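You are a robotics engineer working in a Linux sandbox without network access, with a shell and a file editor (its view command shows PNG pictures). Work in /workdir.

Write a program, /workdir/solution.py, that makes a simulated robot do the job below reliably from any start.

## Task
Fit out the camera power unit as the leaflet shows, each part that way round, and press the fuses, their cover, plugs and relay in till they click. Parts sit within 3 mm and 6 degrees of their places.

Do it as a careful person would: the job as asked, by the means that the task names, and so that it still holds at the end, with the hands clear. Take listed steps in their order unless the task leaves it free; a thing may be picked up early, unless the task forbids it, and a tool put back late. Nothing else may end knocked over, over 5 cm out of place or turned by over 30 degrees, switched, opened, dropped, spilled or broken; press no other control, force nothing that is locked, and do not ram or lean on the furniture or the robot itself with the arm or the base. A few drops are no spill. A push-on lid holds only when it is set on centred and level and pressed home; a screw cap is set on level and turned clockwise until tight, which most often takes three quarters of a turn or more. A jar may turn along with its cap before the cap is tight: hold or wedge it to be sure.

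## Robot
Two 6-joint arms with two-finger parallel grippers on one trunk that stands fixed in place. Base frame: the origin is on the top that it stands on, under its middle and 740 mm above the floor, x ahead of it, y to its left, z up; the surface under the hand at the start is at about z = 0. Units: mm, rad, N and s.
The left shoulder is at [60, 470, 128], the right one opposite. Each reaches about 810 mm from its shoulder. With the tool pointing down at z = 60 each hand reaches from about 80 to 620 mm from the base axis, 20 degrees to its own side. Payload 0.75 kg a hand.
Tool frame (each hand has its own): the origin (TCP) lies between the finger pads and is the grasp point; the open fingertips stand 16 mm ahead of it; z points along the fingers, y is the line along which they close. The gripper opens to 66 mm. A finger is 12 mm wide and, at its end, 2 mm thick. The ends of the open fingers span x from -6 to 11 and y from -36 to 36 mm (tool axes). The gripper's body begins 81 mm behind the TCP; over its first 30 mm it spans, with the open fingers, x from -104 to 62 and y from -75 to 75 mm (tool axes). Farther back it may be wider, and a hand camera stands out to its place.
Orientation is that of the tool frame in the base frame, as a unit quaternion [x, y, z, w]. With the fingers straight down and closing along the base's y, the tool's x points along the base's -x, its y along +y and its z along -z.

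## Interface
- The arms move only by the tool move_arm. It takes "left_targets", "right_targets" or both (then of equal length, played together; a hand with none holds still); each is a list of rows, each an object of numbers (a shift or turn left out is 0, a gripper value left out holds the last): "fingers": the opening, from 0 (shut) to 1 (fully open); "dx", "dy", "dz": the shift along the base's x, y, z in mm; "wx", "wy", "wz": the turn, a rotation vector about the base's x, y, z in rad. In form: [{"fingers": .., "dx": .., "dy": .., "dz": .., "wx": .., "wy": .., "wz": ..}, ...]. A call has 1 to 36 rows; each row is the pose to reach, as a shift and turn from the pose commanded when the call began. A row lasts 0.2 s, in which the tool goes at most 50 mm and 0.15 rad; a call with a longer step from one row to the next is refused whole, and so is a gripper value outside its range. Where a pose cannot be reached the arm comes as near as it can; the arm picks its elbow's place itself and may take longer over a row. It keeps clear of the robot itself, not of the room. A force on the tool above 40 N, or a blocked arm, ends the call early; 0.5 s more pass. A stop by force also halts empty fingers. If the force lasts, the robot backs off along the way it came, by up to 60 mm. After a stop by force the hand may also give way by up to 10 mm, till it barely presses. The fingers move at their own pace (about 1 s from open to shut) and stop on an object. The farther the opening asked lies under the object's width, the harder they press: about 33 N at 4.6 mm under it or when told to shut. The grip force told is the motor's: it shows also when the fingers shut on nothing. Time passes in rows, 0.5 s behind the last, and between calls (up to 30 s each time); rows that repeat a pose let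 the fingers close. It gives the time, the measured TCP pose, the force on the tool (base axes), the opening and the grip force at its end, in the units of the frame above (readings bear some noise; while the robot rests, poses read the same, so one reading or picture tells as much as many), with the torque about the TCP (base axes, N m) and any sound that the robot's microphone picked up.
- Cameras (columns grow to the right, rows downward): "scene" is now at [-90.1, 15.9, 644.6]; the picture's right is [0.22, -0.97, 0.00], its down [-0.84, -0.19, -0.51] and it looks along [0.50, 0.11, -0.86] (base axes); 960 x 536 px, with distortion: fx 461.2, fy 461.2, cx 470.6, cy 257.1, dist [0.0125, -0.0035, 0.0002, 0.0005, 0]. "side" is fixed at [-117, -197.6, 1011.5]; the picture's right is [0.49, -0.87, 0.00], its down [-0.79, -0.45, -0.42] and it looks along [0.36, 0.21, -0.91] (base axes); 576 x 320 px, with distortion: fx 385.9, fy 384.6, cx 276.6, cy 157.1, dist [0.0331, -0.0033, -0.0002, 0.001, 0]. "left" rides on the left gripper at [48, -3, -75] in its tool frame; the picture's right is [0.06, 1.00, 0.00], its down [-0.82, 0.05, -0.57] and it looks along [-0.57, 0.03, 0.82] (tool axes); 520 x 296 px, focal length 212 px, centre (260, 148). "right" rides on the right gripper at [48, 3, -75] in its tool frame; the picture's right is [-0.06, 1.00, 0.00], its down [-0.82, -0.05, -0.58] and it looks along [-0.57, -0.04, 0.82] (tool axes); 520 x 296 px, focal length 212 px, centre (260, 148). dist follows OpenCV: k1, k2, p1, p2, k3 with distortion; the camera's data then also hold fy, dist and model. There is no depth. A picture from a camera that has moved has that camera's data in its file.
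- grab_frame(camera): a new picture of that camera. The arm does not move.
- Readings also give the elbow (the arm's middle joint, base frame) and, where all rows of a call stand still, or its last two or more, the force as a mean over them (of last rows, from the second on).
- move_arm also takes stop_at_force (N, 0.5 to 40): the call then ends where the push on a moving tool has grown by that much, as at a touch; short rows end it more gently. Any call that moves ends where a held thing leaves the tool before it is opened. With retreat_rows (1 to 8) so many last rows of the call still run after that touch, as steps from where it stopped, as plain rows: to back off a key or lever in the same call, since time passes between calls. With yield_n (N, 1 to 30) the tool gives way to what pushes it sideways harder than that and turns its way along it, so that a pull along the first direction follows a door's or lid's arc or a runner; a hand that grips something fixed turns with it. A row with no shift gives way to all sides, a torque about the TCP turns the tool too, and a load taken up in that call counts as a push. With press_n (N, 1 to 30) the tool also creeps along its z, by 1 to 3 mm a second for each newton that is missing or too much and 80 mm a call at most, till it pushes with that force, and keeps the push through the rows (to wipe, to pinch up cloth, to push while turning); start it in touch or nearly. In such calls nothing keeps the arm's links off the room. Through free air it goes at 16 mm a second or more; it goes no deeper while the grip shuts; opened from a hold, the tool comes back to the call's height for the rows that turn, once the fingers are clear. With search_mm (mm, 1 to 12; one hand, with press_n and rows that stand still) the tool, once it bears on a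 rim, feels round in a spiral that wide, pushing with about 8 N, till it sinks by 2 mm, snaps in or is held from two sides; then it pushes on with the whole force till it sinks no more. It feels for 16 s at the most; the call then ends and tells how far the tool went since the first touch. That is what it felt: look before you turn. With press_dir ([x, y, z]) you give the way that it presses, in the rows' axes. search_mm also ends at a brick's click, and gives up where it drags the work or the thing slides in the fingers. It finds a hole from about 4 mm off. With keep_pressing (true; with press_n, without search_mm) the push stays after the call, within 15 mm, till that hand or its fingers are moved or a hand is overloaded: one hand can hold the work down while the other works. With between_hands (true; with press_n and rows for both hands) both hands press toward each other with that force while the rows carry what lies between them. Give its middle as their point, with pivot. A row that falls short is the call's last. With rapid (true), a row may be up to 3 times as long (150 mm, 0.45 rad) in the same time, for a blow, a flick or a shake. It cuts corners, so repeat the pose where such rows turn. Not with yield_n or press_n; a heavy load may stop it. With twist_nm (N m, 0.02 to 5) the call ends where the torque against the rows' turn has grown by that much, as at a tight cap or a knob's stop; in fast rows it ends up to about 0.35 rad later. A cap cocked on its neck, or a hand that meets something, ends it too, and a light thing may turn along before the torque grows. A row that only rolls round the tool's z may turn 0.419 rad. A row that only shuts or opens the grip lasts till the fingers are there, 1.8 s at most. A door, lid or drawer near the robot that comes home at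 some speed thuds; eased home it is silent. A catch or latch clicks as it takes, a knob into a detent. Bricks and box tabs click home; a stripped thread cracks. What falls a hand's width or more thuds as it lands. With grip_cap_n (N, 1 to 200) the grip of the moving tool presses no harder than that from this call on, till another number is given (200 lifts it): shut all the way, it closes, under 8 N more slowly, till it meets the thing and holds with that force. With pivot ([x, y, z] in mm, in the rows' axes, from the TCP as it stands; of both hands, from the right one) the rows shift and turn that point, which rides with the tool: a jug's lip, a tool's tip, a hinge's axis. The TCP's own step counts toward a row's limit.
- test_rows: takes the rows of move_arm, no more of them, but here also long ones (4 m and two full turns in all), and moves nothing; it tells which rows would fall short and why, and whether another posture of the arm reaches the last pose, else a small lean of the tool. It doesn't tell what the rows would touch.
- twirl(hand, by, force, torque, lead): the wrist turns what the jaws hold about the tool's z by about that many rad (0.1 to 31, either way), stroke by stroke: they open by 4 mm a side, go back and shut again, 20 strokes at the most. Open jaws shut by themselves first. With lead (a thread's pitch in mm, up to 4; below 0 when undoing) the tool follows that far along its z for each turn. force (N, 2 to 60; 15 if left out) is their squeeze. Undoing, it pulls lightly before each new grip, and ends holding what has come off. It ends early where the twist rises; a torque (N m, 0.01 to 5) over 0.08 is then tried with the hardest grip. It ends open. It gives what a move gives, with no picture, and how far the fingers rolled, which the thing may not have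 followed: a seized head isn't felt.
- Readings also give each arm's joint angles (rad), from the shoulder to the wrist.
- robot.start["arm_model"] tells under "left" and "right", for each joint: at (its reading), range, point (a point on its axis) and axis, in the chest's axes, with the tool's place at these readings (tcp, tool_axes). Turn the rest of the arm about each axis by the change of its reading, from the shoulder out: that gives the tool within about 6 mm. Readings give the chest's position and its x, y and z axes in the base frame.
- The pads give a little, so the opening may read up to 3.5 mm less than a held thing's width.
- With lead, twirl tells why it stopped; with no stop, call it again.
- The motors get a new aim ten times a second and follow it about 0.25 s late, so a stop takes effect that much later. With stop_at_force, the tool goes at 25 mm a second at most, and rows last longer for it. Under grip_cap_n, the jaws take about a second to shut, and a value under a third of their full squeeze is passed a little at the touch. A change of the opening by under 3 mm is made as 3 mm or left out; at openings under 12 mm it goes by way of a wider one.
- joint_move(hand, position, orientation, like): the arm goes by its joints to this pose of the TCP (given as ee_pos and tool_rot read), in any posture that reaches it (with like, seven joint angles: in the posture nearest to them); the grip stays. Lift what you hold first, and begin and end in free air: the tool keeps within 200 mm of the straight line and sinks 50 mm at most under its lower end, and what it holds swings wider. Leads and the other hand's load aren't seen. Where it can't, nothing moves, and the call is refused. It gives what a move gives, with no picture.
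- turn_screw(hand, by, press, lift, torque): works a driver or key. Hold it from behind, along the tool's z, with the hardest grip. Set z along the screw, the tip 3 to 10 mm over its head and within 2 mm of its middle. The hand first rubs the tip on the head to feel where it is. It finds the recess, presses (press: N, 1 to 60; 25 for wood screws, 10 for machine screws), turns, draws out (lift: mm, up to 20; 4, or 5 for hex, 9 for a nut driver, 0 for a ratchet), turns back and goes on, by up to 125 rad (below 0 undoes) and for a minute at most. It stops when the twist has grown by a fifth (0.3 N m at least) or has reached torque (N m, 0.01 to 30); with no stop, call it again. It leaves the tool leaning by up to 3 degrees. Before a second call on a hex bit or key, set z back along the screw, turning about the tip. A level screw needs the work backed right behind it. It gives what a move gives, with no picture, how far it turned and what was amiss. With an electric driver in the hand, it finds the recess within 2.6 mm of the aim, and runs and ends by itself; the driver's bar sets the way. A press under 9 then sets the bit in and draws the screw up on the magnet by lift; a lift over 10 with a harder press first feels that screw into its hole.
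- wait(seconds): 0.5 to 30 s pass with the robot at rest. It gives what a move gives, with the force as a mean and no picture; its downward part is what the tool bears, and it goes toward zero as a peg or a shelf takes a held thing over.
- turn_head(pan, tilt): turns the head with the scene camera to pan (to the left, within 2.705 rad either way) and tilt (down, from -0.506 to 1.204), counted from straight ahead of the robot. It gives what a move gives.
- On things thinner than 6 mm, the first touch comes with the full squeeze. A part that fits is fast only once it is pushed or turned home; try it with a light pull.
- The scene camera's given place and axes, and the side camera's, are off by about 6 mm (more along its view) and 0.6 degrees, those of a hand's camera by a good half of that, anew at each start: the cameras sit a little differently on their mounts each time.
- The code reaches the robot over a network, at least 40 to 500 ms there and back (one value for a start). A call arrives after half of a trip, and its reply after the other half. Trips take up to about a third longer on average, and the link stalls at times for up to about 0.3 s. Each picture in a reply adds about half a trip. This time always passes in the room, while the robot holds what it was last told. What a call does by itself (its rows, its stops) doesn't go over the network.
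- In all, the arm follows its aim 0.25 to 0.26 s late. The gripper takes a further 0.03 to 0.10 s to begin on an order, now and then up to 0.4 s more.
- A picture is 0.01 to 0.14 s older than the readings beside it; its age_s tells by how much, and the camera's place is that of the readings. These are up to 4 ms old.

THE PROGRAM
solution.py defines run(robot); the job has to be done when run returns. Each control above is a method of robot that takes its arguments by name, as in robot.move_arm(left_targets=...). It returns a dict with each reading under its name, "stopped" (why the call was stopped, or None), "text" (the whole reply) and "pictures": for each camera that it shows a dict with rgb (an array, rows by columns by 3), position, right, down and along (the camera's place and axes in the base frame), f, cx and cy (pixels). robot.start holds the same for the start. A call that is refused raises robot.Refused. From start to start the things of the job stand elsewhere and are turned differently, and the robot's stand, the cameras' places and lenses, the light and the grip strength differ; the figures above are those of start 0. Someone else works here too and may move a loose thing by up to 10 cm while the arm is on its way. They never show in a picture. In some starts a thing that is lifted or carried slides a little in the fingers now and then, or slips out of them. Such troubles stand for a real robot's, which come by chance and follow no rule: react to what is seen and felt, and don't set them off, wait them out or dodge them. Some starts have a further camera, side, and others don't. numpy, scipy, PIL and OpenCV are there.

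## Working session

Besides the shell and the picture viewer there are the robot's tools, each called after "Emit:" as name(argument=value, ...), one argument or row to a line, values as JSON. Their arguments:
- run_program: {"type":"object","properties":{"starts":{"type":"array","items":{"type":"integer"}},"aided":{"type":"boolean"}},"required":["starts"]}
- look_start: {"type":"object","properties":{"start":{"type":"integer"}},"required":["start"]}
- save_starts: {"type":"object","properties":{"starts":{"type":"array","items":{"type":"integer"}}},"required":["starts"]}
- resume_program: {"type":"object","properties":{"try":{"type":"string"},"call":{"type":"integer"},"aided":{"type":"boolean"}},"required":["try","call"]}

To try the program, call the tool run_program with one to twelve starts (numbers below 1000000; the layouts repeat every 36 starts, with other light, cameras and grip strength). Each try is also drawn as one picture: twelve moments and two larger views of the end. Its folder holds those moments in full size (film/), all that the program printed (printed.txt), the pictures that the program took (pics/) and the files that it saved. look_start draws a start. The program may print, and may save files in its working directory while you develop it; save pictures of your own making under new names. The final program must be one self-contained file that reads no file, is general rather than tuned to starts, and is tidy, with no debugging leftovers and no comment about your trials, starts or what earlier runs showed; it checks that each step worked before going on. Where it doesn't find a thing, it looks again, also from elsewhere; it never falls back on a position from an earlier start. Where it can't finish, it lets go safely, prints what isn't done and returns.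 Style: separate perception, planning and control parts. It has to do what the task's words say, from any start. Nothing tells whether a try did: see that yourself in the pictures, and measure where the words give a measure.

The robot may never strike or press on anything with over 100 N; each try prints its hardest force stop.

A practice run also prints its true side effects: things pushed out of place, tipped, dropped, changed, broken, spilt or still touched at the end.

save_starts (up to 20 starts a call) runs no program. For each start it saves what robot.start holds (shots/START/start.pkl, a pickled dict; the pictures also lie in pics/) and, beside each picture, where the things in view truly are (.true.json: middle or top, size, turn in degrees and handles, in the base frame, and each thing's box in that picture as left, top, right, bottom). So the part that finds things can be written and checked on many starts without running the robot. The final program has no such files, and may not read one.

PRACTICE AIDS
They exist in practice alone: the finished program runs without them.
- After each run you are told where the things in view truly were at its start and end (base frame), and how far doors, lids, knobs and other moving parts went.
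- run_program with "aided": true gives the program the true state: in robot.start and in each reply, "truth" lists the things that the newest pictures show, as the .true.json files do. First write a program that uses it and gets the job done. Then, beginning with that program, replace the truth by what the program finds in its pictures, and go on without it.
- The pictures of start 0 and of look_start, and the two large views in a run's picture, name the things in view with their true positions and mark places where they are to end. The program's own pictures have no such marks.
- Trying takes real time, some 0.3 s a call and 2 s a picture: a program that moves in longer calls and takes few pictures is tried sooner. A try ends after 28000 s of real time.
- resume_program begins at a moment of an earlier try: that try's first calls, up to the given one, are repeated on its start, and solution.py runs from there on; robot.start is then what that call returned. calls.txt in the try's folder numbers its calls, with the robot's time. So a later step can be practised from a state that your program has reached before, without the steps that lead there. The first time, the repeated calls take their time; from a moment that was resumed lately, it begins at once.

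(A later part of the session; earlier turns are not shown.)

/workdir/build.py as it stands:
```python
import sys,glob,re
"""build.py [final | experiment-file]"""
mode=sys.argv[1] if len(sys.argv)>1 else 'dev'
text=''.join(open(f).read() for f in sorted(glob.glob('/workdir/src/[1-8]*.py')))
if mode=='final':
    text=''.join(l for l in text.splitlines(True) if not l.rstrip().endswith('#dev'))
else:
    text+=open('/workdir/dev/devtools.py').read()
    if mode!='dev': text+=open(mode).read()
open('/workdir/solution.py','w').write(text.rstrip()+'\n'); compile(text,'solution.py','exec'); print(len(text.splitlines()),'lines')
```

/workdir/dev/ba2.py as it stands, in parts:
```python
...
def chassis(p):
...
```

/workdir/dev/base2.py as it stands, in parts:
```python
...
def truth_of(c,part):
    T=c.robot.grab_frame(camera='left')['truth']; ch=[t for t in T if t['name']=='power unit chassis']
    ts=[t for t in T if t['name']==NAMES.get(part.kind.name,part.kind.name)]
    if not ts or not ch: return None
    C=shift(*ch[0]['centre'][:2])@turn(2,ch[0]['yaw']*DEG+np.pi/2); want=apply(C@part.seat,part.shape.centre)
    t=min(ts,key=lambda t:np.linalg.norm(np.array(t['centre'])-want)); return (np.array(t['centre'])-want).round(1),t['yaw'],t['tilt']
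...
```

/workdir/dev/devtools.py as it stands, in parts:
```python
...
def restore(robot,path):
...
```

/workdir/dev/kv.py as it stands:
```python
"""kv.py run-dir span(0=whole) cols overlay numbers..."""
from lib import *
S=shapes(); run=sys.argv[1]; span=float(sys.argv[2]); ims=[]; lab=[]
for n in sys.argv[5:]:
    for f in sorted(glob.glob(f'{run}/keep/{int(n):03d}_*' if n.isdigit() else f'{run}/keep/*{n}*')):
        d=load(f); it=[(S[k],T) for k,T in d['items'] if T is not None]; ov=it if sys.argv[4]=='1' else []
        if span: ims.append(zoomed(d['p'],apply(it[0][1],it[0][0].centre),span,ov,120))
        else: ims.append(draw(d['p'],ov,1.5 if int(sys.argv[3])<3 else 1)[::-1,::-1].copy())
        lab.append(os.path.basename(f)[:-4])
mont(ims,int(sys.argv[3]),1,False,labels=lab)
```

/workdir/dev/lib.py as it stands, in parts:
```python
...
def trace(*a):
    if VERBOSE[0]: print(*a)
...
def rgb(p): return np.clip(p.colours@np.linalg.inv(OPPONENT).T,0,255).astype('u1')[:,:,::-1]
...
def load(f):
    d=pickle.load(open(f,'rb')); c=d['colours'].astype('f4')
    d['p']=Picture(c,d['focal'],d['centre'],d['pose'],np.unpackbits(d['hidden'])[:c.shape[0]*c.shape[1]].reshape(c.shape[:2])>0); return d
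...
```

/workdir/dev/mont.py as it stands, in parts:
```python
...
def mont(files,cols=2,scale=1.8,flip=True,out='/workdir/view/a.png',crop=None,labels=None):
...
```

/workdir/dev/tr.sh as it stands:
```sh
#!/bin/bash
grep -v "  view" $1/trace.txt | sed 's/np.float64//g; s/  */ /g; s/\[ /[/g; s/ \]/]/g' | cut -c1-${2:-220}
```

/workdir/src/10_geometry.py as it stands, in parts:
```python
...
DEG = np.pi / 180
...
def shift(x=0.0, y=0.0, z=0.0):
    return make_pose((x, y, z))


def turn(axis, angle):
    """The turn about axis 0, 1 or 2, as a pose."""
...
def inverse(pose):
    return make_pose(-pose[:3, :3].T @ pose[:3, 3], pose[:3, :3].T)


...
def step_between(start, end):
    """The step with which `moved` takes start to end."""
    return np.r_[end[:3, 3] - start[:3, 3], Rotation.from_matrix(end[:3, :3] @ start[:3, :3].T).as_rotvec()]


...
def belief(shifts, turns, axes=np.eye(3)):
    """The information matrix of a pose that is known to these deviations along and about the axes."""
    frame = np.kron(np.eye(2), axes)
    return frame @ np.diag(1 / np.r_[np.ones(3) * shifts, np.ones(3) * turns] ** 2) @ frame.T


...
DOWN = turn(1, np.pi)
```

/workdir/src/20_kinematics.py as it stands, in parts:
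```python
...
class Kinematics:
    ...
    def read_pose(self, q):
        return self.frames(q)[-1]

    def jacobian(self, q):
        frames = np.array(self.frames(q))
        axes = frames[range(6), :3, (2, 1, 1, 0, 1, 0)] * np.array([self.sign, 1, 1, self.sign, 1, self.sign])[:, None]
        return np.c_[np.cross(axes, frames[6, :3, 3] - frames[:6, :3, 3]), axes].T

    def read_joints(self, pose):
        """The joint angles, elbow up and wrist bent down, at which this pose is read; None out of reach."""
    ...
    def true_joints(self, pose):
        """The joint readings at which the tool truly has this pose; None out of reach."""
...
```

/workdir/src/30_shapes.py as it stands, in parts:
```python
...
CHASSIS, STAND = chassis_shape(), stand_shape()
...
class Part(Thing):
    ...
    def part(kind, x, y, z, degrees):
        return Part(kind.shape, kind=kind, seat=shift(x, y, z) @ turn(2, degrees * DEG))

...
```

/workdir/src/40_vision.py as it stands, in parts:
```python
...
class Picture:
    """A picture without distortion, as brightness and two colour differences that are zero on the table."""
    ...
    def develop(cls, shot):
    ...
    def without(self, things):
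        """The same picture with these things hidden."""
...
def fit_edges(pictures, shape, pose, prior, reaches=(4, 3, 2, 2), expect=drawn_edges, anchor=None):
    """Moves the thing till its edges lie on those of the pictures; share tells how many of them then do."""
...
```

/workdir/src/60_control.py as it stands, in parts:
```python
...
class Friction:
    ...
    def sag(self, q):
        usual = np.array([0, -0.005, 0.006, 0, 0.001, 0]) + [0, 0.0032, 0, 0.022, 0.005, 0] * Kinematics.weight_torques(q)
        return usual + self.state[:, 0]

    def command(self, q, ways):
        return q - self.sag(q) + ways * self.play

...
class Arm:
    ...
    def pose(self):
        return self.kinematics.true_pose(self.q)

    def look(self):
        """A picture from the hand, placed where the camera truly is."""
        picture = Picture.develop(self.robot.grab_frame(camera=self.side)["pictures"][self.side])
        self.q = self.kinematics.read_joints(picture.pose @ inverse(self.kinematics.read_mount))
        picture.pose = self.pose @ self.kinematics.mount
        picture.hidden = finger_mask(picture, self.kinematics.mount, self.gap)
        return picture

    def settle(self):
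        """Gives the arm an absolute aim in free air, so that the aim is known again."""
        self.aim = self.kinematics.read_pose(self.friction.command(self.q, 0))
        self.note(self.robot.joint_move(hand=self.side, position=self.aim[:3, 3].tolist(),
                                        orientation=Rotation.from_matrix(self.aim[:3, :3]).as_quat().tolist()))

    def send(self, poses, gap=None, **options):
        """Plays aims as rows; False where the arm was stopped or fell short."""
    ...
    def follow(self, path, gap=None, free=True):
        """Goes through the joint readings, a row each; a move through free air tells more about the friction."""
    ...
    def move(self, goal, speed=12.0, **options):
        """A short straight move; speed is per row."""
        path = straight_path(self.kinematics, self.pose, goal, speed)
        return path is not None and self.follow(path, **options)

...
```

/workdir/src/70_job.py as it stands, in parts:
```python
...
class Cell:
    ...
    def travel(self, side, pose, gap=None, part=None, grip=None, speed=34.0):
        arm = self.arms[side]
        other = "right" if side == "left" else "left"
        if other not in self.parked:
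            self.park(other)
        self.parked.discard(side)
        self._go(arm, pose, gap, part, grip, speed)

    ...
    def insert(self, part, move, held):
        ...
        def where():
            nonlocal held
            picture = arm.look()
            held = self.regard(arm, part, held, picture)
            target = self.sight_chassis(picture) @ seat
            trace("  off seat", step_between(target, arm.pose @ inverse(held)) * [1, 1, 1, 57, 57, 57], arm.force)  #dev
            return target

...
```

View /workdir/view/a.png

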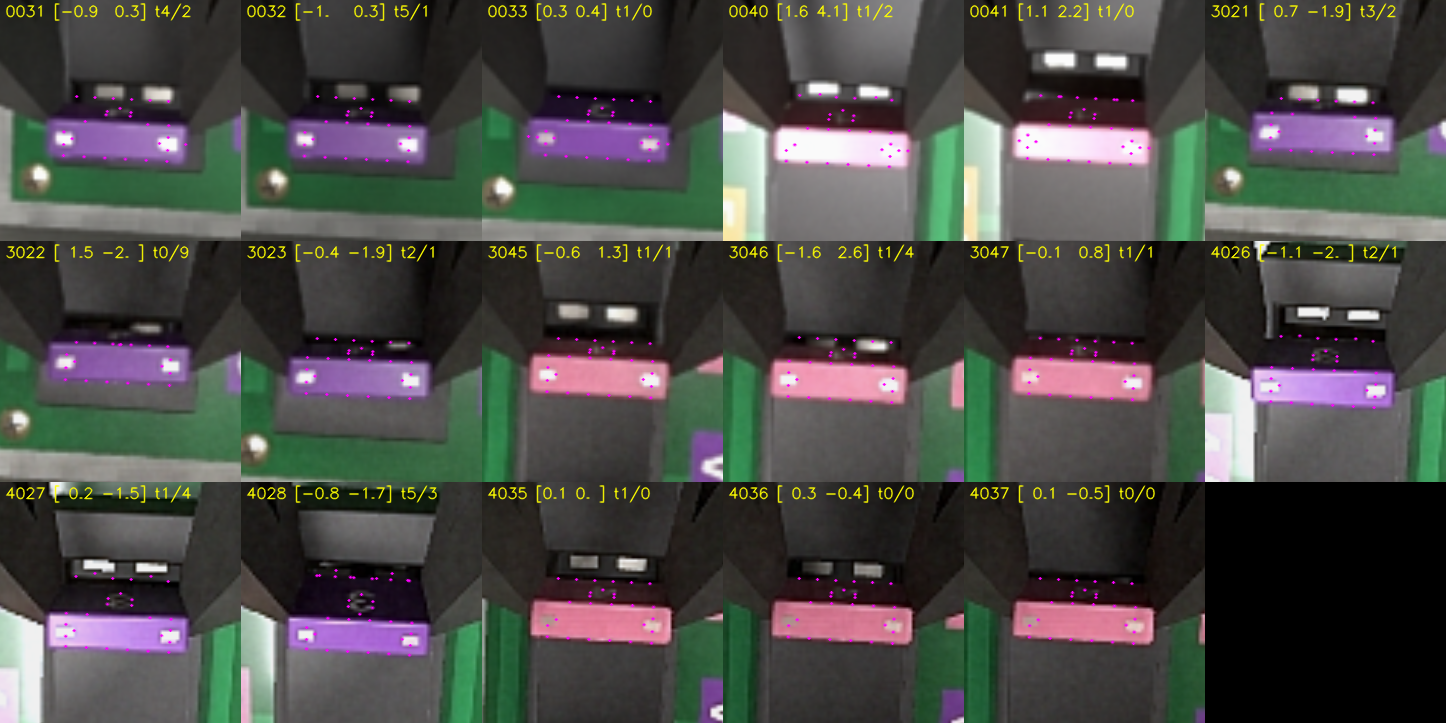

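```bash
cd /workdir && cp dev/base2.py dev/e13.py; cat >> dev/e13.py <<'E'
W=np.array([1,1,.4,50,50,50])
def ease(a,goal,ways,rows=2,small=0.002):
    wanted=step_between(a.pose,goal)*W; J=a.kinematics.jacobian(a.q)*W[:,None]; free=np.ones(6,bool)
    for _ in range(4):
        dq=np.zeros(6); dq[free]=np.linalg.lstsq(J[:,free],wanted,rcond=None)[0]
        sb=(dq*ways<0)&(abs(dq)<small)
        if not sb.any(): break
        free&=~sb
    back=dq*ways<0; c0=a.kinematics.read_joints(a.aim); q0=a.q
    c=np.where(back,a.friction.command(a.q+dq,np.sign(dq)),c0+dq)
    a.send([a.kinematics.read_pose(c0+(c-c0)*s) for s in ([.5,1,1] if rows==2 else [.25,.5,.75,1,1])])
    ways[back]*=-1; LOG.append((dq,a.q-q0,back,rows)); return ways
LOG=[]
def run(robot):
    c,d=restore(robot,STATE); a=c.arms['left']; rng=np.random.default_rng(0); E={}
    for k in range(18):
        base=shift(247+rng.uniform(-20,70),rng.uniform(60,200),60)@turn(2,rng.choice([0,np.pi/2,np.pi,-np.pi/2]))@turn(1,rng.choice([0,40])*DEG)@DOWN
        try: c.travel('left',shift(z=12)@base)
        except Trouble: continue
        goal=shift(*rng.normal(0,1.5,2))@base; q0=a.q; a.move(shift(z=8)@goal,4); e=[step_between(shift(z=8)@goal,a.pose)]
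        ways=np.sign(a.kinematics.read_joints(a.aim)-a.q+a.friction.sag(a.q)); mode=k%3
        goal=shift(*rng.normal(0,.4,2))@goal
        for h in (6,4,2,-1):
            if mode==0: a.move(shift(z=h)@goal,4)
            else: ways=ease(a,shift(z=h)@goal,ways,2 if mode==1 else 4)
            e.append(step_between(shift(z=h)@goal,a.pose))
        E.setdefault(mode,[]).append(e)
    for m,e in E.items(): e=np.array(e); trace(m,len(e),'lat',np.sqrt((e[:,:,:2]**2).sum(2).mean(0)),'z',np.sqrt((e[:,:,2]**2).mean(0)),'rot',57*np.sqrt((e[:,:,3:]**2).sum(2).mean(0)))
    pickle.dump(LOG,open('log.pkl','wb'))
STATE='/workdir/runs/015_start0/keep/state_117.pkl'
E
python3 build.py dev/e13.py
```

```text
1552 lines
```

Emit:
resume_program(
  try="runs/015_start0",
  call=117,
)

```text
start 0: the program ran to its end; ended at 497 s after 109 calls; force stops 0; side effects: none; picture: runs/017_start0/film.png
truly, at the start (base frame, mm): supply module middle [58.0, 185.0, 17.0], turned -68.0 degrees; backup battery middle [425.0, 315.0, 26.0], turned 66.0 degrees; purple fuse middle [262.0, -303.0, 3.0], turned 141.0 degrees; pink fuse middle [158.0, -50.0, 3.0], turned -170.0 degrees; orange fuse middle [231.0, -50.0, 3.0], turned -62.0 degrees; red fuse middle [393.0, -111.0, 3.0], turned -25.0 degrees; output plug middle [449.0, 132.0, 6.0], turned 156.0 degrees; output plug middle [346.0, -159.0, 6.0], turned -103.0 degrees; output plug middle [451.0, 37.0, 6.0], turned -66.0 degrees; output plug middle [437.0, -194.0, 6.0], turned -71.0 degrees; blue relay middle [167.0, 27.0, 14.0], turned 30.0 degrees; fuse cover middle [216.0, 313.0, 14.0], turned -138.0 degrees; fuse stand middle [278.0, -145.0, 8.0], turned -90.0 degrees; power unit chassis middle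 [313.0, 100.0, 11.0], turned -90.0 degrees; leaflet middle [594.0, 185.0, 133.0], turned -85.0 degrees; sensor board middle [296.0, -376.0, 23.0], turned -90.0 degrees
truly, at the end (base frame, mm): supply module middle [58.0, 185.0, 17.0], turned -68.0 degrees; backup battery middle [425.0, 315.0, 26.0], turned 66.0 degrees; purple fuse middle [297.0, 191.0, 25.0], turned -90.0 degrees; pink fuse middle [158.0, -50.0, 3.0], turned -170.0 degrees; orange fuse middle [231.0, -50.0, 3.0], turned -62.0 degrees; red fuse middle [393.0, -111.0, 3.0], turned -25.0 degrees; output plug middle [449.0, 132.0, 6.0], turned 156.0 degrees; output plug middle [346.0, -159.0, 6.0], turned -103.0 degrees; output plug middle [451.0, 37.0, 6.0], turned -66.0 degrees; output plug middle [437.0, -194.0, 6.0], turned -71.0 degrees; blue relay middle [167.0, 27.0, 14.0], turned 30.0 degrees; fuse cover middle [216.0, 313.0, 14.0], turned -138.0 degrees; power unit chassis middle [313.0, 100.0, 11.0], turned -90.0 degrees; power board middle [296.0, -464.0, 21.0], turned -90.0 degrees; diode ring middle [380.0, -464.0, 19.0], turned -90.0 degrees; sensor board middle [296.0, -376.0, 23.0], turned -90.0 degrees
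```

```bash
cd /workdir && dev/tr.sh $(ls -d runs/017*) 190 | cut -d' ' -f4- ; python3 - <<'E'
import pickle,numpy as np
np.set_printoptions(precision=1,suppress=True,linewidth=200)
L=pickle.load(open('/workdir/runs/017_start0/log.pkl','rb'))
for dq,got,back,rows in L[:14]: print(rows,dq*1e3,got*1e3,back*1)
E
```

```text
TEXT taken
TEXT taken
0 5 lat [0.91 0.61 0.45 0.57 0.88] z [1.3 0.46 0.62 0.66 0.77] rot [0.38 0.3 0.25 0.25 0.31]
1 6 lat [0.99 0.9 1.68 1.25 0.95] z [1.07 1.19 1.96 1.02 0.87] rot [0.36 0.4 0.6 0.33 0.38]
2 6 lat [1.02 1.55 0.85 1.17 1.05] z [0.76 1.09 0.7 1.17 0.79] rot [0.38 0.3 0.38 0.48 0.34]
2 [ 0.   0.6  1.2 -2.7 -5.2  3.6] [ 0.5  3.1  1.9 -2.4 -0.7  4.3] [0 0 0 0 0 0]
2 [ 0.   2.3  1.3 -5.9 -7.5  7.5] [ -3.2   5.1  -0.8  -8.6 -15.1  10.1] [0 0 0 0 0 0]
2 [ 4.1  2.1  4.2 -3.   5.   5.6] [ 0.3 -0.6  3.3 -4.1  1.3  3.8] [1 0 0 0 1 0]
2 [ 4.2 10.   2.9 -5.1  0.  12.1] [ 9.1 15.1  2.3 -9.   7.  17.5] [0 0 0 0 0 0]
4 [ 1.3  1.2  5.6 -1.9 -4.5  6.6] [ 2.5  1.7  8.4 -0.3 -6.5  7. ] [0 0 0 0 0 0]
4 [ 0.   1.1  0.  -4.8 -3.5 -2.3] [ 0.   1.6 -0.6 -1.3 -3.2  1.3] [0 0 0 0 0 1]
4 [ 0.   2.8  1.7 -3.9 -3.3 -5.6] [ 1.   2.6  1.6 -6.  -3.9 -8.9] [0 0 0 0 0 0]
4 [-2.3  4.1  4.1  4.3 -6.1 -1. ] [ -3.9   0.2   9.7  10.2 -10.6  -3.3] [1 0 0 1 0 0]
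2 [ 1.9  3.5  3.  -3.8 -2.6  7.6] [ 1.1  7.2  1.5 -1.5 -0.6  9. ] [0 0 0 0 0 0]
2 [ 0.8  0.   2.6 -2.  -5.6  0.3] [ 0.2  0.1  0.5  0.2 -0.5  0.4] [0 0 0 0 0 0]
2 [  0.7   1.7   5.4  -1.7 -11.1   1.7] [ -0.5   1.2   8.   -1.7 -16.7   4.4] [0 0 0 0 0 0]
2 [ 1.4  4.7  0.6  0.  -1.6  0. ] [ 0.6  2.1 -0.9 -2.  -2.1  1.4] [0 0 0 0 0 0]
4 [  0.    0.    7.7  -1.5 -10.9   6.4] [  0.1  -3.4  14.2  -4.7 -14.9  12.8] [0 0 0 0 0 0]
4 [ 0.   7.7 -4.3 -0.9  0.   0. ] [-1.   6.   0.2 -8.7 -1.8 10.2] [0 1 1 0 0 0]
```

```bash
cd /workdir && cp dev/base2.py dev/e14.py; cat >> dev/e14.py <<'E'
def run(robot):
    c,d=restore(robot,STATE); a=c.arms['left']; rng=np.random.default_rng(1); part=c.parts[d['index']]; seat=d['seat']; held=d['held']; rim=part.kind.rim
    def where():
        nonlocal held
        p=a.look(); T=a.pose@inverse(held); pr=belief([1,.4,1],[.01,.02,.01],a.pose[:3,:3]); f=fit_edges([p],part.shape,T,pr,(5,4,3,2),edges_in_clutter); f=fit_edges([p],part.shape,f.pose,pr,(2,2),edges_as_seen,T)
        part.pose=f.pose; held=inverse(f.pose)@a.pose
        return fit_edges([p.without([x for x in c.parts if x.pose is not None])],CHASSIS,c.chassis.pose,belief(4,.01),(6,4,3,2,2)).pose@seat
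    off=lambda:step_between(target,a.pose@inverse(held))*D
    for k in range(20):
        target=where(); ang=rng.uniform(0,6.28); r=(1.0,1.8,2.6)[k%3]; aim=shift(r*np.cos(ang),r*np.sin(ang))@target
        for h in (5,3,1.5): a.move(shift(z=rim+h)@aim@held,4)
        before=off()[:2]; a.move(shift(z=rim-3.5)@aim@held,3,free=False); o=off(); txt=''; t0=a.reply['clock']
        if o[2]>rim-2:
            if k%2:
                a.send([a.aim]*2,press_n=6,search_mm=4,press_dir=[0,0,-1]); txt='builtin %s'%off().round(1); a.aim=a.read_pose
            else:
                for rad in (1.2,2.2,3.2,4.2):
                    ring=[shift(rad*np.cos(t),rad*np.sin(t),rim-4.5)@aim@held for t in np.arange(11)*2*np.pi/10]
                    a.follow([a.kinematics.true_joints(x) for x in ring],free=False)
                    if off()[2]<rim-2: break
                txt='own %.1f %s'%(rad,off().round(1))
        trace('RES',k,before.round(1),'->',o[:3].round(1),txt,'%.0fs'%(a.reply['clock']-t0),a.force.round(),truth_of(c,part))
        a.move(shift(z=rim+8-off()[2])@a.pose,4,free=False)
        if 'builtin' in txt: a.settle()
        a.move(shift(z=rim+8)@target@held,4)
        if a.gap<10: break
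STATE='/workdir/runs/015_start0/keep/state_309.pkl'
E
python3 build.py dev/e14.py
```

```text
1549 lines
```

Emit:
resume_program(
  try="runs/015_start0",
  call=309,
  aided=true,
)

```text
start 0: the program ran to its end; ended at 894 s after 186 calls; force stops 0; side effects: psu out1 is still touched; picture: runs/018_start0/film.png
truly, at the start (base frame, mm): supply module middle [58.0, 185.0, 17.0], turned -68.0 degrees; backup battery middle [425.0, 315.0, 26.0], turned 66.0 degrees; purple fuse middle [262.0, -303.0, 3.0], turned 141.0 degrees; pink fuse middle [158.0, -50.0, 3.0], turned -170.0 degrees; orange fuse middle [231.0, -50.0, 3.0], turned -62.0 degrees; red fuse middle [393.0, -111.0, 3.0], turned -25.0 degrees; output plug middle [449.0, 132.0, 6.0], turned 156.0 degrees; output plug middle [346.0, -159.0, 6.0], turned -103.0 degrees; output plug middle [451.0, 37.0, 6.0], turned -66.0 degrees; output plug middle [437.0, -194.0, 6.0], turned -71.0 degrees; blue relay middle [167.0, 27.0, 14.0], turned 30.0 degrees; fuse cover middle [216.0, 313.0, 14.0], turned -138.0 degrees; fuse stand middle [278.0, -145.0, 8.0], turned -90.0 degrees; power unit chassis middle [313.0, 100.0, 11.0], turned -90.0 degrees; leaflet middle [594.0, 185.0, 133.0], turned -85.0 degrees; sensor board middle [296.0, -376.0, 23.0], turned -90.0 degrees
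truly, at the end (base frame, mm): supply module middle [58.0, 185.0, 17.0], turned -68.0 degrees; backup battery middle [425.0, 315.0, 26.0], turned 66.0 degrees; pink fuse middle [296.0, 157.0, 25.0], turned 92.0 degrees; orange fuse middle [231.0, -50.0, 3.0], turned -62.0 degrees; red fuse middle [393.0, -111.0, 3.0], turned -25.0 degrees; output plug middle [246.0, 190.0, 25.0], turned -89.0 degrees; output plug middle [247.0, 157.0, 40.0], turned -91.0 degrees; output plug middle [451.0, 37.0, 6.0], turned -66.0 degrees; output plug middle [437.0, -194.0, 6.0], turned -71.0 degrees; blue relay middle [167.0, 27.0, 14.0], turned 30.0 degrees; fuse cover middle [296.0, 140.0, 24.0], turned 90.0 degrees; power unit chassis middle [312.0, 100.0, 11.0], turned -90.0 degrees; power board middle [296.0, -464.0, 21.0], turned -90.0 degrees; diode ring middle [380.0, -464.0, 19.0], turned -90.0 degrees; sensor board middle [296.0, -376.0, 23.0], turned -90.0 degrees; ribbed parts board middle [338.0, -420.0, 8.0], turned -90.0 degrees
```

```bash
cd /workdir && dev/tr.sh $(ls -d runs/018*) 200 | cut -d' ' -f4- | sed 's/array//g'
```

```text
RES 0 [-1.6 0.3] -> [-1.3 -0.1 7.3] own 1.2 [-0.5 0.5 2.4 0.4 0.2 0.] 3s [-12. 9. 2.] (([0. , 0. , 1.9]), -89.0, 2)
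TEXT the left tool went since the first touch: [-2.2, 1.8, -7.0] | stopped in row 2 (left hand): it sank and bears again, or is held from two sides; the commanded pose is now the measured one
STOP left stopped in row 2 (left hand): it sank and bears again, or is held from two sides; the commanded pose is now the measured one
RES 1 [2.2 -2.1] -> [1.8 -1.7 8.6] builtin [-0.7 0.3 1.9 -0.2 0.7 0.6] 5s [2. -3. 0.] (([-1. , 0. , 0.9]), -89.0, 1)
RES 2 [1.8 1.9] -> [1.9 1.5 8.7] own 2.2 [-0.3 0.5 2.6 -0.2 0.9 -0.4] 6s [-5. -1. 3.] (([0. , 0. , 1.9]), -90.0, 0)
TEXT the left tool went since the first touch: [-1.6, 1.4, -5.9] | stopped in row 2 (left hand): it sank and bears again, or is held from two sides; the commanded pose is now the measured one
STOP left stopped in row 2 (left hand): it sank and bears again, or is held from two sides; the commanded pose is now the measured one
RES 3 [1.3 -1.] -> [1.1 -1.5 7.5] builtin [-0.8 -0.1 1.5 -0.6 0.2 0.2] 9s [3. -2. 2.] (([-1. , 0. , 0.9]), -90.0, 1)
RES 4 [-1.1 1.4] -> [-0.4 0.9 6.5] own 1.2 [-1.1 0.4 4.4 -0.1 -0. 0.1] 3s [-12. 9. 2.] (([0. , 0. , 3.9]), -91.0, 1)
TEXT the left tool went since the first touch: [2.6, -1.2, -6.7] | stopped in row 2 (left hand): it sank and bears again, or is held from two sides; the commanded pose is now the measured one
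STOP left stopped in row 2 (left hand): it sank and bears again, or is held from two sides; the commanded pose is now the measured one
RES 5 [-2.6 1.2] -> [-2.6 1.3 7.4] builtin [-0.3 -0. 1.2 -0. 0.8 -0.1] 6s [2. -3. 2.] (([0. , 0. , 1.9]), -91.0, 0)
RES 6 [1.1 -1.6] -> [0.3 -1. 6.3] own 1.2 [-0.7 -0.2 3.2 0.3 0.4 -0.3] 3s [-13. 11. 4.] (([0. , -1. , 3.9]), -91.0, 1)
TEXT the left tool went since the first touch: [1.1, -0.8, -5.8] | stopped in row 2 (left hand): it sank and bears again, or is held from two sides; the commanded pose is now the measured one
STOP left stopped in row 2 (left hand): it sank and bears again, or is held from two sides; the commanded pose is now the measured one
RES 7 [-1. 0.1] -> [-1.8 1.1 6.1] builtin [-1.6 0.5 0.8 0.3 1.6 -0.] 7s [2. -2. 2.] (([-1. , 0. , 1.9]), -91.0, 1)
RES 8 [-2.6 -1.6] -> [-2. -1.7 7.] own 2.2 [-1.4 -0. 5.6 -0. 0.4 -0.1] 6s [-7. 6. 5.] (([-1. , -1. , 6.9]), -91.0, 1)
TEXT the left tool went since the first touch: [-2.7, 0.5, -6.7] | stopped in row 2 (left hand): it sank and bears again, or is held from two sides; the commanded pose is now the measured one
STOP left stopped in row 2 (left hand): it sank and bears again, or is held from two sides; the commanded pose is now the measured one
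RES 9 [1.4 0.1] -> [1.7 -0.4 6.7] builtin [-1.1 -0.1 0. -0.3 0.2 0.3] 6s [3. -3. 0.] (([0. , 0. , 0.9]), -91.0, 1)
RES 10 [0.3 -2.5] -> [0.1 -2. 6.6] own 3.2 [-0.5 -0. 3.5 0.6 0.4 -0.4] 9s [6. -9. -7.] (([0. , -1. , 4.9]), -92.0, 1)
TEXT the left tool went since the first touch: [0.8, 0.3, -6.4] | stopped in row 2 (left hand): it sank and bears again, or is held from two sides; the commanded pose is now the measured one
STOP left stopped in row 2 (left hand): it sank and bears again, or is held from two sides; the commanded pose is now the measured one
RES 11 [-2.2 -1.5] -> [-2.5 -1.4 6.6] builtin [-1.7 -0.4 -0. 0.3 -0.1 -1.2] 18s [4. -2. 1.] (([0. , -1. , 0.9]), -92.0, 1)
RES 12 [0.2 0.7] -> [-1.3 0.7 4.1] 0s [1. 1. 5.] (([0. , 0. , 5.9]), -91.0, 1)
TEXT the left tool went since the first touch: [-1.5, 1.4, -6.3] | stopped in row 2 (left hand): it sank and bears again, or is held from two sides; the commanded pose is now the measured one
STOP left stopped in row 2 (left hand): it sank and bears again, or is held from two sides; the commanded pose is now the measured one
RES 13 [0. -1.4] -> [0.7 -1.8 6.8] builtin [-1. -0.2 0.3 0.3 0.4 0.1] 6s [3. -2. 1.] (([0. , -1. , 1.9]), -91.0, 1)
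RES 14 [-1.1 2.4] -> [-0.7 1.5 5.9] 0s [3. -2. 7.] (([0. , 1. , 6.9]), -91.0, 1)
RES 15 [-0.5 0.] -> [-0.3 -0.2 5.5] 0s [2. -2. 6.] (([1. , -1. , 6.9]), -91.0, 1)
RES 16 [1. 1.9] -> [0.7 1.7 5.9] 0s [-2. 2. 6.] (([2. , 1. , 6.9]), -91.0, 1)
RES 17 [-2.1 1.7] -> [-1.6 0.6 5.3] 0s [1. 1. 5.] (([0. , 0. , 6.9]), -91.0, 1)
RES 18 [0.1 1.2] -> [-0.1 1.2 5.7] 0s [3. -2. 7.] (([1. , 0. , 6.9]), -91.0, 1)
TEXT the left tool went since the first touch: [-0.8, -1.9, -6.7] | stopped in row 2 (left hand): it sank and bears again, or is held from two sides; the commanded pose is now the measured one
STOP left stopped in row 2 (left hand): it sank and bears again, or is held from two sides; the commanded pose is now the measured one
RES 19 [-0.3 1.4] -> [-0.6 2.2 6.6] builtin [-1.3 0.2 -0.1 -0.2 0.3 0.7] 9s [2. -3. 1.] (([0. , 0. , 0.9]), -91.0, 1)
```

```bash
cd /workdir && dev/tr.sh runs/015_start3 130 | sed -n '/released fuse cover/,/hover plug/p' | grep -v -E "STOP|chassis" | cut -d' ' -f2,4- | sed 's/stopped in row.*limit at/stop/' | head -40; echo; dev/tr.sh runs/015_start4 130 | sed -n '/released fuse cover/,$p' | cut -d' ' -f2,4-; python3 dev/kv.py runs/015_start3 0 3 1 $(ls runs/015_start3/keep | grep -E "plug" | head -6 | cut -c1-3 | sed 's/^0*//')
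```

```text
272 CHECKPOINT 230 released fuse cover
280 located plug left [(0.82), (0.43), (0.43), (0.41), (0.26)] 1.0 77 [151.66 -179.59 7.38] [-1. -0.03 0.05] was [146. -182. 6
280 pick plug right cost 0.0 gap 29.5 depth 10.5 [0.01 -0.06 -1.]
287 above 0.09 2 [0.54 0.81 -0.03 -0. 0.01 0.12] 0.04
289 TEXT stop 51 N (the readings are from after the stop);
289 down [0.63 2.8 11.83 1.07 -0.15 0.12] [0.5 3.5 7.5]
290 shut 0.0 18.6 [0.1 3.03 12.47 0.88 -0.33 0.37]
291 held 0.0 0.44 7 [0.57 0.01 0.58 0.01 -8.54 -0.02]
311 located plug left [(0.04), (0.03), (0.03), (0.02), (-0.01)] 0.0 0 [205.01 33.53 31.01] [0. 0.05 -1.] was [180. 20. 6.]
323 pick plug right cost 0.0 gap 29.5 depth 10.5 [0.01 0.04 -1.]
334 above 0.14 5 [-0.21 1.33 -0.06 -0.02 -0.06 0.01] 0.04
335 down [-0.19 -1. -0.14 -0.23 -0.01 -0.] [6.9 23.6 -2.1]
336 shut 0.0 19.2 [0.4 -0.9 0.76 -0.13 -0.13 -0.01]
337 held 0.0 0.27 3 [-0.4 -0.17 -1.16 0.12 -0.49 -0.07]
358 located plug right [(0.23), (0.23), (0.22), (0.14), (0.09)] 0.16 11 [205.44 27.56 6.16] [0.15 0.04 -0.99] was [180. 20. 11
368 pick plug right cost 0.0 gap 29.5 depth 10.5 [0.15 -0.04 -0.99]
374 above 0.13 5 [1.57 -1.09 -0.03 -0.02 -0.01 -0.15] 0.15
377 down [-0.56 3.53 21.48 1.71 -0.53 0.07] [-4.9 -0.8 38.9]
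378 TEXT stop 43 N (the readings are from after the stop);
378 shut 18.3 1.6 [-1.07 4.43 21.87 1.94 -0.64 0.09]
380 held 24.4 0.14 5 [0.67 0. 0.28 -0.01 0.2 0.03]
406 located plug right [(0.2), (0.19), (0.14), (0.14), (0.08)] 0.17 10 [204.04 29.76 5.87] [0.03 -0.23 -0.97] was [180. 20. 11
415 pick plug right cost 1.6 gap 26.0 depth 10.5 [0.47 -0.01 -0.88]
422 above 0.15 6 [-1.01 -0.87 -0.07 0.03 -0.05 -0.12] 0.17
426 TEXT stop 40 N (the readings are from after the stop);
426 down [-5.42 2.69 17.06 0.94 0.14 1.09] [0.3 3.9 1.2]
427 shut 0.0 18.3 [-5.42 2.97 16.93 1.04 0.26 1.12]
428 held 0.0 0.11 3 [-0.22 0.01 0.03 -0.01 -0.14 0.02]
440 located plug right [(0.8), (0.43), (0.41), (0.37), (0.37)] 1.0 64 [468.87 -112.17 6.8] [-1. 0.03 0.04] was [473. -109. 6.]
440 pick plug right cost 0.01 gap 29.5 depth 10.5 [0.02 -0.04 -1.]
444 above 0.97 30 [-0.02 -0.22 0.05 -0.01 0.12 0.62] 0.69
446 down [0.24 0.57 1.48 -0.1 -0.24 -0.24] [-0.6 -6.2 6.7]
446 shut 14.7 24.0 [-3.69 6.04 1.22 0.46 -0.16 0.43]
448 held 14.7 0.22 4 [-0.21 0.12 -0.09 0.02 -0.03 0.02]
476 located plug left [(0.75), (0.51), (0.36), (0.36), (0.28)] 0.99 71 [179.48 90.8 6.72] [-1. 0. 0.03] was [180. 80. 6.]
476 pick plug left cost 0.0 gap 29.5 depth 10.5 [0.75 0.01 -0.66]
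483 above 0.84 27 [0.34 0.33 -0.57 0.02 0.04 -0.2] 0.66
484 down [0.36 -0.46 0.28 -0.11 0.09 -0.02] [-0.4 -4.5 5.9]
485 shut 14.7 23.9 [0.38 -0.63 -0.1 0.03 -0.16 -0.34]
487 held 14.7 1.0 13 [-0.36 0.02 -2.54 -0.03 -2.71 0.06]

234 CHECKPOINT 188 released fuse cover
243 located plug left [(0.68), (0.46), (0.45), (0.44), (0.36)] 0.97 58 [439.21 38.21 6.38] [-1. -0.01 0.02] was [443. 36. 6.]
244 pick plug left cost 1.22 gap 29.5 depth 10.5 [0.16 -0.17 -0.97]
248 above 0.92 33 [-0.27 0.5 0.36 -0.14 0.02 0.1] 0.64
250 down [0.39 -1.54 1.85 -0.13 -0.17 -0.07] [6.5 -9.5 2.8]
251 shut 14.4 32.7 [0.48 -1.44 -0.07 -0.27 -0.24 -0.23]
253 held 14.4 0.8 16 [-0.83 -0.05 -1.16 -0.01 -0.48 0.17]
272 located plug left [(0.74), (0.48), (0.41), (0.34), (0.34)] 0.93 50 [119.41 -20.06 6.34] [-1. 0. 0.01] was [120. -20. 6.]
272 pick plug left cost 0.6 gap 29.5 depth 10.5 [-0.69 -0. -0.72]
278 above 0.97 31 [0.39 0.41 0.51 -0.12 -0.1 -0.31] 0.7
279 down [-0.18 -0.52 0.18 -0.24 0.02 -0.34] [1.3 -3.6 3.9]
281 shut 14.4 32.4 [-0.51 0.19 -1.51 -0.07 0.13 0.08]
282 held 14.4 0.88 7 [-1.11 -0.06 -1.11 -0.04 -0.6 -0.02]
283 TROUBLE no free way for the arm
```

View /workdir/view/a.png

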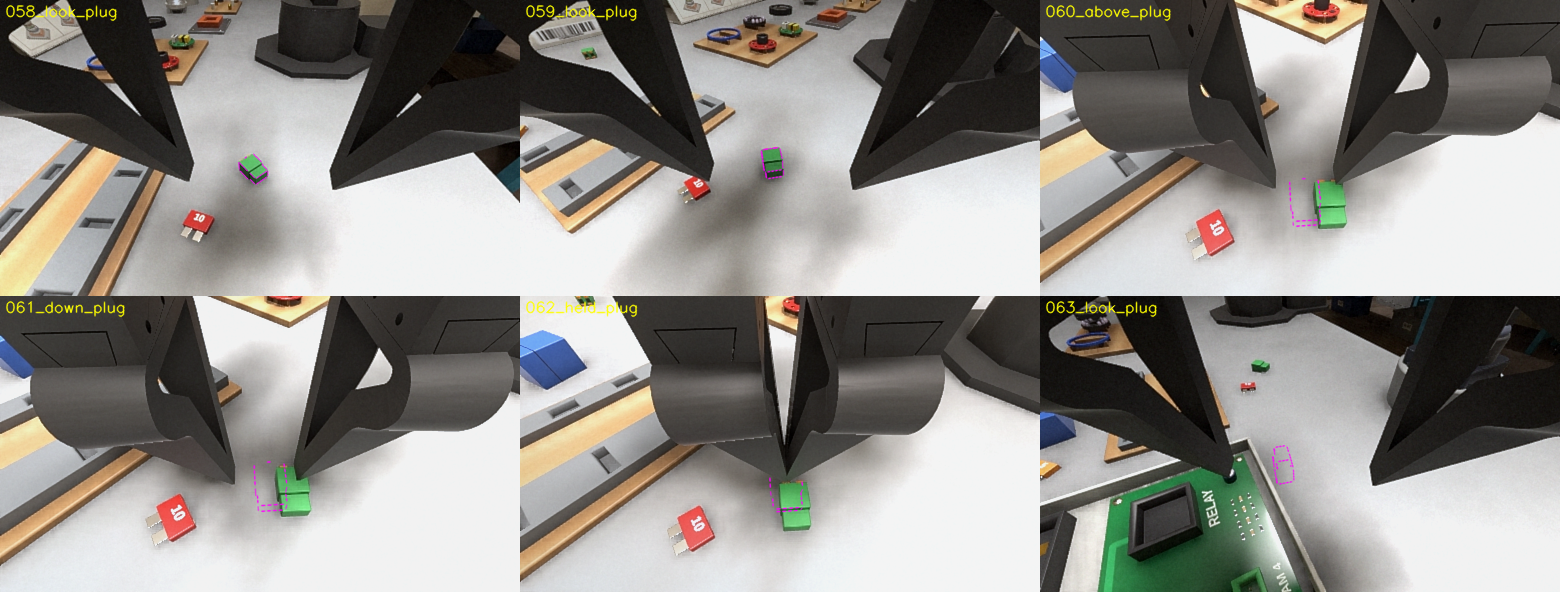

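```bash
cd /workdir && python3 - <<'E'
import sys; sys.path.insert(0,'dev')
from lib import *
d=pickle.load(open('runs/008_start5/scene.pkl','rb')); print(type(d), d.keys() if isinstance(d,dict) else len(d))
for k,v in d.items(): print(k,type(v), list(v.keys())[:12] if isinstance(v,dict) else '')
E
cat layouts.txt | head -8 | cut -c1-260; python3 -c "
import json;d=json.load(open('/workdir/shots/5/pics/000_scene.true.json'));print(d['things'][0]);print([t['name'] for t in d['things']])" 2>/dev/null || ls shots/5/pics
```

```text
<class 'dict'> dict_keys(['position', 'right', 'down', 'along', 'f', 'cx', 'cy', 'fy', 'dist', 'model', 'age_s', 'rgb'])
position <class 'numpy.ndarray'> 
right <class 'numpy.ndarray'> 
down <class 'numpy.ndarray'> 
along <class 'numpy.ndarray'> 
f <class 'float'> 
cx <class 'float'> 
cy <class 'float'> 
fy <class 'float'> 
dist <class 'numpy.ndarray'> 
model <class 'str'> 
age_s <class 'float'> 
rgb <class 'numpy.ndarray'> 
--- 0 ['scene', 'right', 'left', 'side'] [0.223, 1.038] [-90.1  15.9 644.6] [310.3, 171.6, 282.2] [335.6, -112.8, 244.5]
    supply module [58.0, 185.0, 17.0] [99.0, 52.0, 34.0] -68.0 0 
    backup battery [425.0, 315.0, 26.0] [97.0, 43.0, 52.0] 66.0 0 
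    purple fuse [262.0, -303.0, 3.0] [5.0, 19.0, 19.0] 141.0 90 
    pink fuse [158.0, -50.0, 3.0] [5.0, 19.0, 19.0] -170.0 90 
    orange fuse [231.0, -50.0, 3.0] [5.0, 19.0, 19.0] -62.0 90 
    red fuse [393.0, -111.0, 3.0] [5.0, 19.0, 19.0] -25.0 90 
    output plug [449.0, 132.0, 6.0] [16.0, 12.0, 23.0] 156.0 90 
{'name': 'supply module', 'centre': [69.0, 294.0, 17.0], 'size': [99.0, 52.0, 34.0], 'yaw': 138.0, 'tilt': 0, 'foot_top_z': [0.0, 34.0], 'box': [374, 241, 443, 290]}
['supply module', 'backup battery', 'purple fuse', 'pink fuse', 'orange fuse', 'red fuse', 'output plug', 'output plug', 'output plug', 'output plug', 'blue relay', 'fuse cover', 'diode ring', 'power board', 'ribbed parts board', 'tail cap']
```

```bash
cd /workdir && cat > dev/s1.py <<'E'
from lib import *
ims=[];lab=[]
for s in (1,5,7,10):
    p=Picture.develop(pickle.load(open(f'runs/008_start{s}/scene.pkl','rb'))); ims.append(rgb(p)); lab.append(str(s))
mont(ims,2,1,False,labels=lab)
E
python3 dev/s1.py
```

```text
(no output)
```

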